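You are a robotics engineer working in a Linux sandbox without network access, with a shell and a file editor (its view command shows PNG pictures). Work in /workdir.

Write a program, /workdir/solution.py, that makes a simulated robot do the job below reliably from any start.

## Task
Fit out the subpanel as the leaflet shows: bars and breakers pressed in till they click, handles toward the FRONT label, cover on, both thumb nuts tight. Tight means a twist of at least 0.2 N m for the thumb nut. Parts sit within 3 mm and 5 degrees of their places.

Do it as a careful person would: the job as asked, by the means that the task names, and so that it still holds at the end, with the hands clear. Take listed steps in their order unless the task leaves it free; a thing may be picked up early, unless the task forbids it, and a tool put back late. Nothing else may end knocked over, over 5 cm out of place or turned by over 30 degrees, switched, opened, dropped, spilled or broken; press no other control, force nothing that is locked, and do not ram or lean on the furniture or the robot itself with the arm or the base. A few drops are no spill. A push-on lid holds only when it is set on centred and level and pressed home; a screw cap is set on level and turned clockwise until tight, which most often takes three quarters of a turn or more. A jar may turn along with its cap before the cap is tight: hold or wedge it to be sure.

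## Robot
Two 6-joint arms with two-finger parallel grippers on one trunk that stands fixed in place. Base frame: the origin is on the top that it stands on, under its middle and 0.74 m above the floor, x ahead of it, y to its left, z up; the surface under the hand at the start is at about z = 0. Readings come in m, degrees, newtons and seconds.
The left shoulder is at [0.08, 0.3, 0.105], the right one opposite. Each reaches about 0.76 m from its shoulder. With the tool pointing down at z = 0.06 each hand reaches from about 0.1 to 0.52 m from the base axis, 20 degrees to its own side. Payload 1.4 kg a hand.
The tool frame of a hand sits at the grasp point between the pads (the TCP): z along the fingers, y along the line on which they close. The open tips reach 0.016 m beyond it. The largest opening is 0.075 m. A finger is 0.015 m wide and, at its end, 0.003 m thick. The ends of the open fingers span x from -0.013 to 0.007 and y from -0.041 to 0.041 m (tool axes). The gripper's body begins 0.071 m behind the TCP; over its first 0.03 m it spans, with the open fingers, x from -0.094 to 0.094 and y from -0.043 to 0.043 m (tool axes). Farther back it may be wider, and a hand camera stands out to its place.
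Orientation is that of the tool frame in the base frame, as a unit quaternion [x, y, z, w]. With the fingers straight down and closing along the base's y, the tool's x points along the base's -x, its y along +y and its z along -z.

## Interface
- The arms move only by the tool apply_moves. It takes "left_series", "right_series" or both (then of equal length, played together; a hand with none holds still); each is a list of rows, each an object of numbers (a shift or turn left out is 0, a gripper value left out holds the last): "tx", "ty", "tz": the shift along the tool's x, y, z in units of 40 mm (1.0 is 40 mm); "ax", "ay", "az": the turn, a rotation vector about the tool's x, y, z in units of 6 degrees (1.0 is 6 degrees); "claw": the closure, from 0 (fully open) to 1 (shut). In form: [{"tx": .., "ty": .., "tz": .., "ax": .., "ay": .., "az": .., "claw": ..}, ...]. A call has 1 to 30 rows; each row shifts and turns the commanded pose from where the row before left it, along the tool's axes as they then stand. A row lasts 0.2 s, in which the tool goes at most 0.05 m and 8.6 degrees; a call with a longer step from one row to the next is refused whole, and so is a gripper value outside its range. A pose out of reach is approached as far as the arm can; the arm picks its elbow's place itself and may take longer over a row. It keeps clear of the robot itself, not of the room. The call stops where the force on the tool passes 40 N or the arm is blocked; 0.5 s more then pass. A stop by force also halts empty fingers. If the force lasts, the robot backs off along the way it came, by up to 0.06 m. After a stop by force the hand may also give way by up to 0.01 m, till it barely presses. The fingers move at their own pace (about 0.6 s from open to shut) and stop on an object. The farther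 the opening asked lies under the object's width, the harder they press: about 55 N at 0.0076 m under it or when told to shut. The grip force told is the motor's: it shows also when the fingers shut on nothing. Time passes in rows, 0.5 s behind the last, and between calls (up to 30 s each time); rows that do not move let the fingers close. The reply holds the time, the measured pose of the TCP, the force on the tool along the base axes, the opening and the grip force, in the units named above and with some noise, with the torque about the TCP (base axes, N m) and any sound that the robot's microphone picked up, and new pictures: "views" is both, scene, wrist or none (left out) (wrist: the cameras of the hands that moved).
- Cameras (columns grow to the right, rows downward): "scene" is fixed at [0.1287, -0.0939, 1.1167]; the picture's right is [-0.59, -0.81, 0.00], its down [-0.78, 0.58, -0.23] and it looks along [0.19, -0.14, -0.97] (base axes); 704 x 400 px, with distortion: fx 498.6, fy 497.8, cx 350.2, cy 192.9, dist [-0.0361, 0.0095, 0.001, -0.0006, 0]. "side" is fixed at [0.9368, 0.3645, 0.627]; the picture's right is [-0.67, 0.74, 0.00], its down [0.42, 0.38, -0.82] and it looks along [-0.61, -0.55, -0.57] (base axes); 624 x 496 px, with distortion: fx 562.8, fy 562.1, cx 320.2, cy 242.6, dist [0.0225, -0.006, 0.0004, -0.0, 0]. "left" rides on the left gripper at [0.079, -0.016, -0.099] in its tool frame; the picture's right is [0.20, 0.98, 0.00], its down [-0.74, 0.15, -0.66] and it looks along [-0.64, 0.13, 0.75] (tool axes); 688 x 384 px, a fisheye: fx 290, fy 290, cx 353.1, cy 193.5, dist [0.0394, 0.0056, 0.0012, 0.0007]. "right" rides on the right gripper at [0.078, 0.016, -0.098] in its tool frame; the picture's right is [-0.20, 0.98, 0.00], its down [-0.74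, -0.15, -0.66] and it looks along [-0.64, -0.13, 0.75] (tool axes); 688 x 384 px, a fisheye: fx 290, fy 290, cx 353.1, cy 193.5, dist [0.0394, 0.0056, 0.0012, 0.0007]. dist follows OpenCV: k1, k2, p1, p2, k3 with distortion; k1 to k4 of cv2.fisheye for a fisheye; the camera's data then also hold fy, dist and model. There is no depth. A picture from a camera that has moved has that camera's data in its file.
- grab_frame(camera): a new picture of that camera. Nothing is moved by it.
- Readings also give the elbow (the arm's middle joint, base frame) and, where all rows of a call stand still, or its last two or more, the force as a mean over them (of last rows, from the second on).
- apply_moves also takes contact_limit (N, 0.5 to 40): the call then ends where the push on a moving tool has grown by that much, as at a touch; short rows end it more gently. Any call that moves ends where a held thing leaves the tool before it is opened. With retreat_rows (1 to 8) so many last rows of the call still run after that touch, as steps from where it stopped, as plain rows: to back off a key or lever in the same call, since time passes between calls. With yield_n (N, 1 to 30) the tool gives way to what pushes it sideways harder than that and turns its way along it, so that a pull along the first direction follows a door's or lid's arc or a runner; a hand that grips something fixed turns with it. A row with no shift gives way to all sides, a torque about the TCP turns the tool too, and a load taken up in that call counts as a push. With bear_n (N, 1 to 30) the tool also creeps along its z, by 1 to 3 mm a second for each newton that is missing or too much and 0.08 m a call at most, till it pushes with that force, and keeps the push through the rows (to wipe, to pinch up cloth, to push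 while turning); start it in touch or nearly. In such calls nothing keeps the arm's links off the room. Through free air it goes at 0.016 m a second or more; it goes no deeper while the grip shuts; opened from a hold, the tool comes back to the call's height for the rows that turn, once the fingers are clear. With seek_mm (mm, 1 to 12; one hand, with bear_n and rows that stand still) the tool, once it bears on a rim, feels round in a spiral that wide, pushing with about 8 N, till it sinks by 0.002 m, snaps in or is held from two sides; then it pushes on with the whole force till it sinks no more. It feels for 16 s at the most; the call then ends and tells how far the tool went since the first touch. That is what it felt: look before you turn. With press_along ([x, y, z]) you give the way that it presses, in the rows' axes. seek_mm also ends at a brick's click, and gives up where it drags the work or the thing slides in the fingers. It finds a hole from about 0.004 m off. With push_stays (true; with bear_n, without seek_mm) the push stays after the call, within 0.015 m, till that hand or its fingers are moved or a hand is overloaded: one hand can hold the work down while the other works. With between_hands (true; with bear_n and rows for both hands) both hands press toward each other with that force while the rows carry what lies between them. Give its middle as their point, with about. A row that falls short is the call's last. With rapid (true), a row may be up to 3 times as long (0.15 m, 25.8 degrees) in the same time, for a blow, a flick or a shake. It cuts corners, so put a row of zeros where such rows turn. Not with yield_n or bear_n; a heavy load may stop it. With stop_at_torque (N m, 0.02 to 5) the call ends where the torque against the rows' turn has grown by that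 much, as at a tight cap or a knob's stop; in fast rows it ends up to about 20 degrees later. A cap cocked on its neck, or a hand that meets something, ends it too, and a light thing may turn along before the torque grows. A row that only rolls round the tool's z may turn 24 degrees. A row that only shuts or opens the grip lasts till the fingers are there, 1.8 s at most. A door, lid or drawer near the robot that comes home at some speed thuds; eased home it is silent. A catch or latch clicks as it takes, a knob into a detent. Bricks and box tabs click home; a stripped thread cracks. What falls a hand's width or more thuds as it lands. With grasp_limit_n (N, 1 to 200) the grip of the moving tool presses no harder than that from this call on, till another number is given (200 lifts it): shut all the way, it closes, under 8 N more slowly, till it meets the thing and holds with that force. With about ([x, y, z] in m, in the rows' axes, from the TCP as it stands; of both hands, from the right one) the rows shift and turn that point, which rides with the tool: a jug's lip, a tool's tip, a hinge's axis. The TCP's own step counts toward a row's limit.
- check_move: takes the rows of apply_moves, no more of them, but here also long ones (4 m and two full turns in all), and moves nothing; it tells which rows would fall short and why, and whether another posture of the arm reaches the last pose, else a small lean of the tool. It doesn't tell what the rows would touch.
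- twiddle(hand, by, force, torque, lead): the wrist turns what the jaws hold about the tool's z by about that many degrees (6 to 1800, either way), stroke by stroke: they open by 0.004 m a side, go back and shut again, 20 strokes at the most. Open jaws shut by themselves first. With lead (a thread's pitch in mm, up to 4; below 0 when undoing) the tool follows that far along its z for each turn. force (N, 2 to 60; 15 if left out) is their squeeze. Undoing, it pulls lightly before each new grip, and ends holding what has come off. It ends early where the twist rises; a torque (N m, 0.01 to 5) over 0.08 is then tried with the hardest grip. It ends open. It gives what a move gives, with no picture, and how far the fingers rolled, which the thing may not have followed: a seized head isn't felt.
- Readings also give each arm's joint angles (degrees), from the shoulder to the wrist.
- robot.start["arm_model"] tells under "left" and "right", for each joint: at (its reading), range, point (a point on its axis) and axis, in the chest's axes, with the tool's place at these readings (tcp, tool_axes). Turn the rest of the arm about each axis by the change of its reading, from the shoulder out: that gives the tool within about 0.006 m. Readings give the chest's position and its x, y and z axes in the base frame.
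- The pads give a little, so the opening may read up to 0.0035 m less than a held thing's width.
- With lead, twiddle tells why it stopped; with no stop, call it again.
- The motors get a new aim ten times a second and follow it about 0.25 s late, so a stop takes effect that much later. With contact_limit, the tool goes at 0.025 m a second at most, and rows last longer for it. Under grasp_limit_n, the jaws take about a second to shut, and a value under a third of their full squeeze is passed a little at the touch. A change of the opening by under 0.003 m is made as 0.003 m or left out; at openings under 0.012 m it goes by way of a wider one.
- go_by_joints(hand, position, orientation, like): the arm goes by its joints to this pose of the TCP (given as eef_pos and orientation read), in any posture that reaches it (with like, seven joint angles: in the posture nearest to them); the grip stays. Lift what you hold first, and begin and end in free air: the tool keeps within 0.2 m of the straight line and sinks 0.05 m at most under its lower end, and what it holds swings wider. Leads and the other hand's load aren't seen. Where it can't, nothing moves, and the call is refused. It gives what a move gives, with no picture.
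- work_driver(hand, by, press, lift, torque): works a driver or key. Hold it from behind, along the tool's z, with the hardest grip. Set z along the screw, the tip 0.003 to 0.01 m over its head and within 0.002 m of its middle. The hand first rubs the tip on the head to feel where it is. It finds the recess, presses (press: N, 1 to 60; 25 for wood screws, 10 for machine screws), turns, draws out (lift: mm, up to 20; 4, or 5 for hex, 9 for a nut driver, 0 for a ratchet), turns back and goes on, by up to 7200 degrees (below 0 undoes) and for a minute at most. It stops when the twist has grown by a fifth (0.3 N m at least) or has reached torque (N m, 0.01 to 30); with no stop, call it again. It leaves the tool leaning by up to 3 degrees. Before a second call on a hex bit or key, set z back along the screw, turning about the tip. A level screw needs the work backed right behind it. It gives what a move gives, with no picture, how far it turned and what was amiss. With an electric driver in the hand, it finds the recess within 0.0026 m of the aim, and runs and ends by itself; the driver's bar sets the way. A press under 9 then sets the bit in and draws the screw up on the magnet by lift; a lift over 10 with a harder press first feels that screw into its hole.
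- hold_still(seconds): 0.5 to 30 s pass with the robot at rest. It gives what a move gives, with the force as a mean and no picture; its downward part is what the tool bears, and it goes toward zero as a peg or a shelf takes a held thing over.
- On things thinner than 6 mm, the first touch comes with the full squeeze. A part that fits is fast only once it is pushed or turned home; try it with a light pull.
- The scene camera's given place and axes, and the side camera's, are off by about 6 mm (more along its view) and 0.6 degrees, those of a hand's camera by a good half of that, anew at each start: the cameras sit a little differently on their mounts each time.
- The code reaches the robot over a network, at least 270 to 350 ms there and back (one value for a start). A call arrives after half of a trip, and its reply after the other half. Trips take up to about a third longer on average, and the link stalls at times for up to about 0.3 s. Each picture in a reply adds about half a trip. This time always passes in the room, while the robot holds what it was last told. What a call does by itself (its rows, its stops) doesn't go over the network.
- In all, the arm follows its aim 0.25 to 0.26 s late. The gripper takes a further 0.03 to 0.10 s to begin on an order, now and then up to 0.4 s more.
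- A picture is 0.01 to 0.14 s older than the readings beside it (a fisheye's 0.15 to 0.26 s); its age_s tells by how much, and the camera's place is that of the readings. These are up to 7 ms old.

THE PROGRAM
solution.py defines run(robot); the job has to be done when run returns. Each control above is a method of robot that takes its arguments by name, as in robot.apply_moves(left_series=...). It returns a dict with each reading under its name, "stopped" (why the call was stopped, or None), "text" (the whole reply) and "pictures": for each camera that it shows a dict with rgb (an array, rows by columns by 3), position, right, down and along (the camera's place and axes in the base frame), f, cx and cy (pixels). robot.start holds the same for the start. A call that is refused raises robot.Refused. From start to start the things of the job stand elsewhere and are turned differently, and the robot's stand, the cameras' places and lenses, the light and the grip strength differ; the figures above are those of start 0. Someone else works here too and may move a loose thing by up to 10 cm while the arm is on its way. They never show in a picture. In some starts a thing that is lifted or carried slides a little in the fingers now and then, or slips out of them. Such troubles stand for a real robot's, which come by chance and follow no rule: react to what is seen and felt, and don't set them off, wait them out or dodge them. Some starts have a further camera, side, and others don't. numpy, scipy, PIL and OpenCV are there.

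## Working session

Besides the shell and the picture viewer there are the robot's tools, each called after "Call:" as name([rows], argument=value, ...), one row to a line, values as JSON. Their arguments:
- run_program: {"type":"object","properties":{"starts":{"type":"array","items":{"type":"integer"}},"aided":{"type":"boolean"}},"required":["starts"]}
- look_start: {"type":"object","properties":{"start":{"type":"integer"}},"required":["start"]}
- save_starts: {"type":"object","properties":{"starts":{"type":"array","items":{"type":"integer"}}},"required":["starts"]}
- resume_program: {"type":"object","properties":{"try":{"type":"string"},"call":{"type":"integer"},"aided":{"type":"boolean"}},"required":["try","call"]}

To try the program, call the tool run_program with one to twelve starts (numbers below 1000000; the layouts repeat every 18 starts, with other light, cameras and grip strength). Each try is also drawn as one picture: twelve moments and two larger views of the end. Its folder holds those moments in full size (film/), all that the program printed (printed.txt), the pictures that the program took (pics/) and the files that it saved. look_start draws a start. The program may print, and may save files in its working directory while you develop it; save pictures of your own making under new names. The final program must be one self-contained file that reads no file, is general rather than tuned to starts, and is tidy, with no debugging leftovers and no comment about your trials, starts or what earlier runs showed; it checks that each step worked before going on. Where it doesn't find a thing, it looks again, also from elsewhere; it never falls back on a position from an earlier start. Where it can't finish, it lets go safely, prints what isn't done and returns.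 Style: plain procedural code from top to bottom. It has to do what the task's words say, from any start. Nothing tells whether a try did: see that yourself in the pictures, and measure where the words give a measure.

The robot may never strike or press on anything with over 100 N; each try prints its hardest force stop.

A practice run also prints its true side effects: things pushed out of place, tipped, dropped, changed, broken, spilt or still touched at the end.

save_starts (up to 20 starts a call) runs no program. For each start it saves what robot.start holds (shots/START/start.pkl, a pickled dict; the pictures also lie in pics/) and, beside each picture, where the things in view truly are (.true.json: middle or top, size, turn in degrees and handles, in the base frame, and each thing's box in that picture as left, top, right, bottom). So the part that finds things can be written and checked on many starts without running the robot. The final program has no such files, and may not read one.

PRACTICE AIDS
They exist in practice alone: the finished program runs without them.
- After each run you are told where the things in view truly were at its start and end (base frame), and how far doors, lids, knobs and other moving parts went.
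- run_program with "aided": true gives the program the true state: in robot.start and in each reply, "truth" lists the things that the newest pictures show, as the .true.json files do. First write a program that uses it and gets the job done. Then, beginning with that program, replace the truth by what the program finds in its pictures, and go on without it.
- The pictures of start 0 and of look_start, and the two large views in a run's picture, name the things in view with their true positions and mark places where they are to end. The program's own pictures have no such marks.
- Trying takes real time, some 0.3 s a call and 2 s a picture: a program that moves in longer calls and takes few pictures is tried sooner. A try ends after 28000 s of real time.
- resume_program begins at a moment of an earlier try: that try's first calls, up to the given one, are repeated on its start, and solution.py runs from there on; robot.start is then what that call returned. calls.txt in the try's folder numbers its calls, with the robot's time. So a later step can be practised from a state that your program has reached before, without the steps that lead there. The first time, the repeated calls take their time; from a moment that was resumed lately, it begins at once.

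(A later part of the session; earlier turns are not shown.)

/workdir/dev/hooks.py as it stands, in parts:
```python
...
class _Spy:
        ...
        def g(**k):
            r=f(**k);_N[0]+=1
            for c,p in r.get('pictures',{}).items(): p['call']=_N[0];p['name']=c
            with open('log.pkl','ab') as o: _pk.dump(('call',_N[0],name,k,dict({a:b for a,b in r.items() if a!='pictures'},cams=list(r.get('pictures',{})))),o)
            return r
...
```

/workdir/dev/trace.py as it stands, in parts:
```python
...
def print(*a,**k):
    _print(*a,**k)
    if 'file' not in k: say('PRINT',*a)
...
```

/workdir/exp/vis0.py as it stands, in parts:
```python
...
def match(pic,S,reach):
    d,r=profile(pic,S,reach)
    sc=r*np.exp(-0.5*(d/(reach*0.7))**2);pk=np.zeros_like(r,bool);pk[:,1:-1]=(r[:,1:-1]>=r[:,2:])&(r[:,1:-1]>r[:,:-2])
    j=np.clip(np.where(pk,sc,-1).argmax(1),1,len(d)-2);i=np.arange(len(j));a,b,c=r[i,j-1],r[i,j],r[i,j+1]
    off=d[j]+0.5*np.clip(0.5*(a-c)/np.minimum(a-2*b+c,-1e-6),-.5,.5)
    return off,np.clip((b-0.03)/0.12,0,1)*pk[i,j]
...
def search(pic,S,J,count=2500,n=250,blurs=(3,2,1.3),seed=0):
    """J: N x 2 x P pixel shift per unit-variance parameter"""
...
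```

Call:
run_program(starts=[19,21,23,24])

```text
start 19: the program ran to its end; ended at 2259 s after 853 calls; force stops 2, the hardest at 41 N; side effects: sub breaker1 is still touched; picture: runs/023_start19/film.png
truly, at the start (base frame, m): subpanel enclosure middle [0.245, -0.34, 0.033], turned -90.0 degrees; panel cover middle [0.445, -0.34, 0.01], turned -90.0 degrees; brass ground bar middle [0.393, -0.106, 0.008], turned -69.0 degrees; silver neutral bar middle [0.416, -0.645, 0.008], turned -81.0 degrees; green double breaker middle [0.324, -0.575, 0.033], turned -80.0 degrees; red twenty amp breaker middle [0.216, -0.129, 0.033], turned -84.0 degrees; red twenty amp breaker middle [0.203, -0.545, 0.012], turned -100.0 degrees; blue fifteen amp breaker middle [0.139, -0.072, 0.033], turned -104.0 degrees; yellow twenty five amp breaker middle [0.314, -0.12, 0.012], turned -86.0 degrees; blue fifteen amp breaker middle [0.088, -0.611, 0.033], turned 91.0 degrees; blue fifteen amp breaker middle [0.16, 0.02, 0.033], turned -101.0 degrees; red twenty amp breaker middle [0.311, -0.07, 0.033], turned -94.0 degrees; yellow twenty five amp breaker middle [0.195, -0.654, 0.012], turned -120.0 degrees; red twenty amp breaker middle [0.28, 0.031, 0.033], turned -123.0 degrees; blue fifteen amp breaker middle [0.342, -0.655, 0.033], turned -60.0 degrees; thumb nut middle [0.461, -0.108, 0.008], turned -122.0 degrees
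truly, at the end (base frame, m): subpanel enclosure middle [0.244, -0.34, 0.033], turned -90.0 degrees; panel cover middle [0.445, -0.34, 0.01], turned -90.0 degrees; brass ground bar middle [0.182, -0.31, 0.038], turned 90.0 degrees; silver neutral bar middle [0.306, -0.37, 0.038], turned -89.0 degrees; green double breaker middle [0.244, -0.213, 0.043], turned -90.0 degrees; red twenty amp breaker middle [0.244, -0.454, 0.043], turned -90.0 degrees; red twenty amp breaker middle [0.244, -0.404, 0.044], turned -91.0 degrees; blue fifteen amp breaker middle [0.244, -0.302, 0.043], turned -90.0 degrees; yellow twenty five amp breaker middle [0.244, -0.327, 0.043], turned -91.0 degrees; blue fifteen amp breaker middle [0.244, -0.378, 0.043], turned -90.0 degrees; blue fifteen amp breaker middle [0.244, -0.353, 0.043], turned -90.0 degrees; red twenty amp breaker middle [0.244, -0.277, 0.043], turned -91.0 degrees; yellow twenty five amp breaker middle [0.244, -0.429, 0.043], turned -90.0 degrees; red twenty amp breaker middle [0.282, 0.03, 0.033], turned -123.0 degrees; blue fifteen amp breaker middle [0.244, -0.48, 0.043], turned -90.0 degrees; thumb nut middle [0.461, -0.108, 0.008], turned -122.0 degrees
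Setback: the silver part is not seen where it should be
Setback: the brass part did not click in
Setback: no clear way was found
Setback: the arm did not get to where it was sent
Setback: the brass part did not click in
Setback: the enclosure part is not seen where it should be
Setback: the enclosure part is not seen where it should be
Setback: the red part did not click in
Setback: a breaker is not of the colour, or not the way round, that it seemed
Setback: a breaker is not of the colour, or not the way round, that it seemed
Setback: the fingers did not get round the part
Setback: the fingers did not get round the part
Setback: the fingers did not get round the part
Setback: the fingers did not get round the part
Setback: the fingers did not get round the part
Setback: the fingers did not get round the part
Setback: the fingers did not get round the part
Setback: the fingers did not get round the part

start 21: the program ran to its end; ended at 1953 s after 810 calls; force stops 3, the hardest at 42 N; side effects: none; picture: runs/023_start21/film.png
truly, at the start (base frame, m): subpanel enclosure middle [0.259, -0.042, 0.033], turned -96.0 degrees; panel cover middle [0.469, -0.029, 0.01], turned -89.0 degrees; brass ground bar middle [0.482, 0.245, 0.008], turned -94.0 degrees; silver neutral bar middle [0.546, -0.267, 0.005], turned 103.0 degrees; green double breaker middle [0.373, -0.283, 0.033], turned -93.0 degrees; red twenty amp breaker middle [0.232, 0.175, 0.033], turned -93.0 degrees; red twenty amp breaker middle [0.241, -0.26, 0.033], turned -100.0 degrees; blue fifteen amp breaker middle [0.265, 0.23, 0.033], turned -98.0 degrees; yellow twenty five amp breaker middle [0.39, 0.176, 0.033], turned -93.0 degrees; blue fifteen amp breaker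 middle [0.265, -0.305, 0.033], turned -90.0 degrees; blue fifteen amp breaker middle [0.273, 0.283, 0.033], turned -97.0 degrees; red twenty amp breaker middle [0.378, 0.229, 0.033], turned -85.0 degrees; yellow twenty five amp breaker middle [0.251, -0.37, 0.012], turned -1.0 degrees; red twenty amp breaker middle [0.408, 0.322, 0.033], turned -93.0 degrees; blue fifteen amp breaker middle [0.459, -0.389, 0.033], turned -104.0 degrees; thumb nut middle [0.546, 0.183, 0.008], turned -71.0 degrees
truly, at the end (base frame, m): subpanel enclosure middle [0.259, -0.04, 0.033], turned -96.0 degrees; panel cover middle [0.469, -0.029, 0.01], turned -89.0 degrees; brass ground bar middle [0.2, -0.003, 0.038], turned -96.0 degrees; silver neutral bar middle [0.317, -0.076, 0.038], turned 84.0 degrees; green double breaker middle [0.272, 0.086, 0.043], turned -96.0 degrees; red twenty amp breaker middle [0.246, -0.154, 0.043], turned -96.0 degrees; red twenty amp breaker middle [0.246, -0.263, 0.03], turned 92.0 degrees; blue fifteen amp breaker middle [0.257, -0.053, 0.043], turned -97.0 degrees; yellow twenty five amp breaker middle [0.235, -0.233, 0.03], turned 91.0 degrees; blue fifteen amp breaker middle [0.244, -0.179, 0.043], turned -96.0 degrees; blue fifteen amp breaker middle [0.262, -0.002, 0.044], turned -96.0 degrees; red twenty amp breaker middle [0.265, 0.023, 0.044], turned -96.0 degrees; yellow twenty five amp breaker middle [0.406, -0.331, 0.012], turned -9.0 degrees; red twenty amp breaker middle [0.268, 0.048, 0.044], turned -96.0 degrees; blue fifteen amp breaker middle [0.255, -0.078, 0.043], turned -96.0 degrees; thumb nut middle [0.141, 0.16, 0.008], turned 29.0 degrees
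Setback: no part that is due is found within reach
Setback: the silver part is not seen where it should be
Setback: the silver part did not click in
Setback: the silver part did not click in
Setback: the silver part is not seen where it should be
Setback: the silver part is not seen where it should be
Setback: the yellow part did not click in
Setback: the yellow part did not click in
Setback: the yellow part is not seen where it should be
Setback: the fingers did not get round the part
Setback: the fingers did not get round the part
Setback: the fingers did not get round the part
Setback: the fingers did not get round the part
Setback: the fingers did not get round the part
Setback: the fingers did not get round the part
Setback: the fingers did not get round the part
Setback: the fingers did not get round the part
Setback: the fingers did not get round the part
Setback: the fingers did not get round the part
Setback: the fingers did not get round the part
Setback: the fingers did not get round the part
Not done: yellow, yellow, cover, nut, nut

start 23: the program ran to its end; ended at 1799 s after 793 calls; force stops 46, the hardest at 48 N; side effects: sub breaker9 is still touched; picture: runs/023_start23/film.png
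truly, at the start (base frame, m): subpanel enclosure middle [0.28, -0.284, 0.033], turned -94.0 degrees; panel cover middle [0.495, -0.29, 0.01], turned -90.0 degrees; brass ground bar middle [0.484, 0.005, 0.008], turned -77.0 degrees; silver neutral bar middle [0.476, -0.558, 0.008], turned -73.0 degrees; green double breaker middle [0.401, -0.526, 0.025], turned -102.0 degrees; red twenty amp breaker middle [0.259, -0.074, 0.033], turned -90.0 degrees; red twenty amp breaker middle [0.161, -0.508, 0.033], turned -58.0 degrees; blue fifteen amp breaker middle [0.271, -0.022, 0.033], turned -85.0 degrees; yellow twenty five amp breaker middle [0.366, -0.083, 0.033], turned -90.0 degrees; blue fifteen amp breaker middle [0.274, -0.535, 0.033], turned -104.0 degrees; blue fifteen amp breaker middle [0.166, -0.02, 0.033], turned -64.0 degrees; red twenty amp breaker middle [0.382, -0.036, 0.033], turned -86.0 degrees; yellow twenty five amp breaker middle [0.234, -0.603, 0.033], turned -95.0 degrees; red twenty amp breaker middle [0.351, 0.054, 0.033], turned -113.0 degrees; blue fifteen amp breaker middle [0.391, -0.615, 0.033], turned -88.0 degrees; thumb nut middle [0.436, 0.024, 0.008], turned 48.0 degrees
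truly, at the end (base frame, m): subpanel enclosure middle [0.285, -0.264, 0.033], turned -94.0 degrees; panel cover middle [0.495, -0.29, 0.01], turned -90.0 degrees; brass ground bar middle [0.225, -0.23, 0.038], turned -94.0 degrees; silver neutral bar middle [0.344, -0.299, 0.038], turned -94.0 degrees; green double breaker middle [0.403, -0.531, 0.025], turned -102.0 degrees; red twenty amp breaker middle [0.291, -0.176, 0.043], turned -94.0 degrees; red twenty amp breaker middle [0.289, -0.201, 0.043], turned -94.0 degrees; blue fifteen amp breaker middle [0.282, -0.302, 0.043], turned -94.0 degrees; yellow twenty five amp breaker middle [0.278, -0.353, 0.043], turned -94.0 degrees; blue fifteen amp breaker middle [0.275, -0.404, 0.043], turned -94.0 degrees; blue fifteen amp breaker middle [0.287, -0.226, 0.043], turned -94.0 degrees; red twenty amp breaker middle [0.284, -0.277, 0.043], turned -94.0 degrees; yellow twenty five amp breaker middle [0.286, -0.252, 0.043], turned -94.0 degrees; red twenty amp breaker middle [0.347, 0.072, 0.012], turned -10.0 degrees; blue fifteen amp breaker middle [0.276, -0.28, 0.109], turned -94.0 degrees; thumb nut middle [0.436, 0.024, 0.008], turned 48.0 degrees
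Setback: no part that is due is found within reach
Setback: the silver part did not click in
Setback: the silver part did not click in
Setback: the silver part did not click in
Setback: the silver part did not click in
Setback: the silver part did not click in
Setback: the silver part did not click in
Setback: the silver part did not click in
Setback: the silver part did not click in
Setback: the silver part did not click in
Setback: the silver part did not click in
Setback: the silver part did not click in
Setback: the silver part did not click in
Setback: the yellow part did not click in
Setback: the blue part did not click in
Setback: something is in the way of the blue part
Setback: something is in the way of the blue part
Setback: something is in the way of the blue part
Setback: something is in the way of the blue part
Setback: a part has slipped out of the fingers
Setback: the fingers did not get round the part
Setback: something is in the way of the blue part

start 24: the program ran to its end; ended at 1553 s after 478 calls; force stops 5, the hardest at 42 N; side effects: none; picture: runs/023_start24/film.png
truly, at the start (base frame, m): subpanel enclosure middle [0.238, -0.197, 0.033], turned -91.0 degrees; panel cover middle [0.44, -0.191, 0.01], turned -89.0 degrees; brass ground bar middle [0.408, 0.063, 0.008], turned -95.0 degrees; silver neutral bar middle [0.414, -0.45, 0.008], turned -89.0 degrees; green double breaker middle [0.35, -0.438, 0.033], turned -91.0 degrees; red twenty amp breaker middle [0.231, 0.019, 0.033], turned -89.0 degrees; red twenty amp breaker middle [0.218, -0.4, 0.033], turned -90.0 degrees; blue fifteen amp breaker middle [0.194, 0.084, 0.033], turned -97.0 degrees; yellow twenty five amp breaker middle [0.334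, 0.031, 0.033], turned -88.0 degrees; blue fifteen amp breaker middle [0.233, -0.452, 0.033], turned -110.0 degrees; blue fifteen amp breaker middle [0.227, 0.178, 0.033], turned -99.0 degrees; red twenty amp breaker middle [0.31, 0.086, 0.033], turned -95.0 degrees; yellow twenty five amp breaker middle [0.125, -0.468, 0.033], turned -59.0 degrees; red twenty amp breaker middle [0.408, 0.146, 0.033], turned -76.0 degrees; blue fifteen amp breaker middle [0.404, -0.525, 0.033], turned -82.0 degrees; thumb nut middle [0.458, 0.016, 0.008], turned -88.0 degrees
truly, at the end (base frame, m): subpanel enclosure middle [0.238, -0.197, 0.033], turned -91.0 degrees; panel cover middle [0.44, -0.191, 0.01], turned -89.0 degrees; brass ground bar middle [0.177, -0.166, 0.038], turned -91.0 degrees; silver neutral bar middle [0.132, 0.023, 0.008], turned -60.0 degrees; green double breaker middle [0.35, -0.438, 0.033], turned -91.0 degrees; red twenty amp breaker middle [0.231, 0.019, 0.033], turned -89.0 degrees; red twenty amp breaker middle [0.218, -0.4, 0.033], turned -90.0 degrees; blue fifteen amp breaker middle [0.194, 0.084, 0.033], turned -97.0 degrees; yellow twenty five amp breaker middle [0.334, 0.031, 0.033], turned -88.0 degrees; blue fifteen amp breaker middle [0.233, -0.452, 0.033], turned -110.0 degrees; blue fifteen amp breaker middle [0.227, 0.178, 0.033], turned -99.0 degrees; red twenty amp breaker middle [0.31, 0.086, 0.033], turned -95.0 degrees; yellow twenty five amp breaker middle [0.125, -0.468, 0.033], turned -59.0 degrees; red twenty amp breaker middle [0.408, 0.146, 0.033], turned -76.0 degrees; blue fifteen amp breaker middle [0.404, -0.525, 0.033], turned -82.0 degrees; thumb nut middle [0.458, 0.016, 0.008], turned -88.0 degrees
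Setback: no part that is due is found within reach
Setback: no part that is due is found within reach
Setback: no part that is due is found within reach
Setback: no clear way was found
Setback: no part that is due is found within reach
Setback: the silver part did not click in
Setback: the silver part did not click in
Setback: the silver part did not click in
Setback: the silver part did not click in
Setback: the silver part did not click in
Setback: the silver part did not click in
Not done: silver, green, red, red, blue, yellow, blue, blue, red, yellow, red, blue, cover, nut, nut
```

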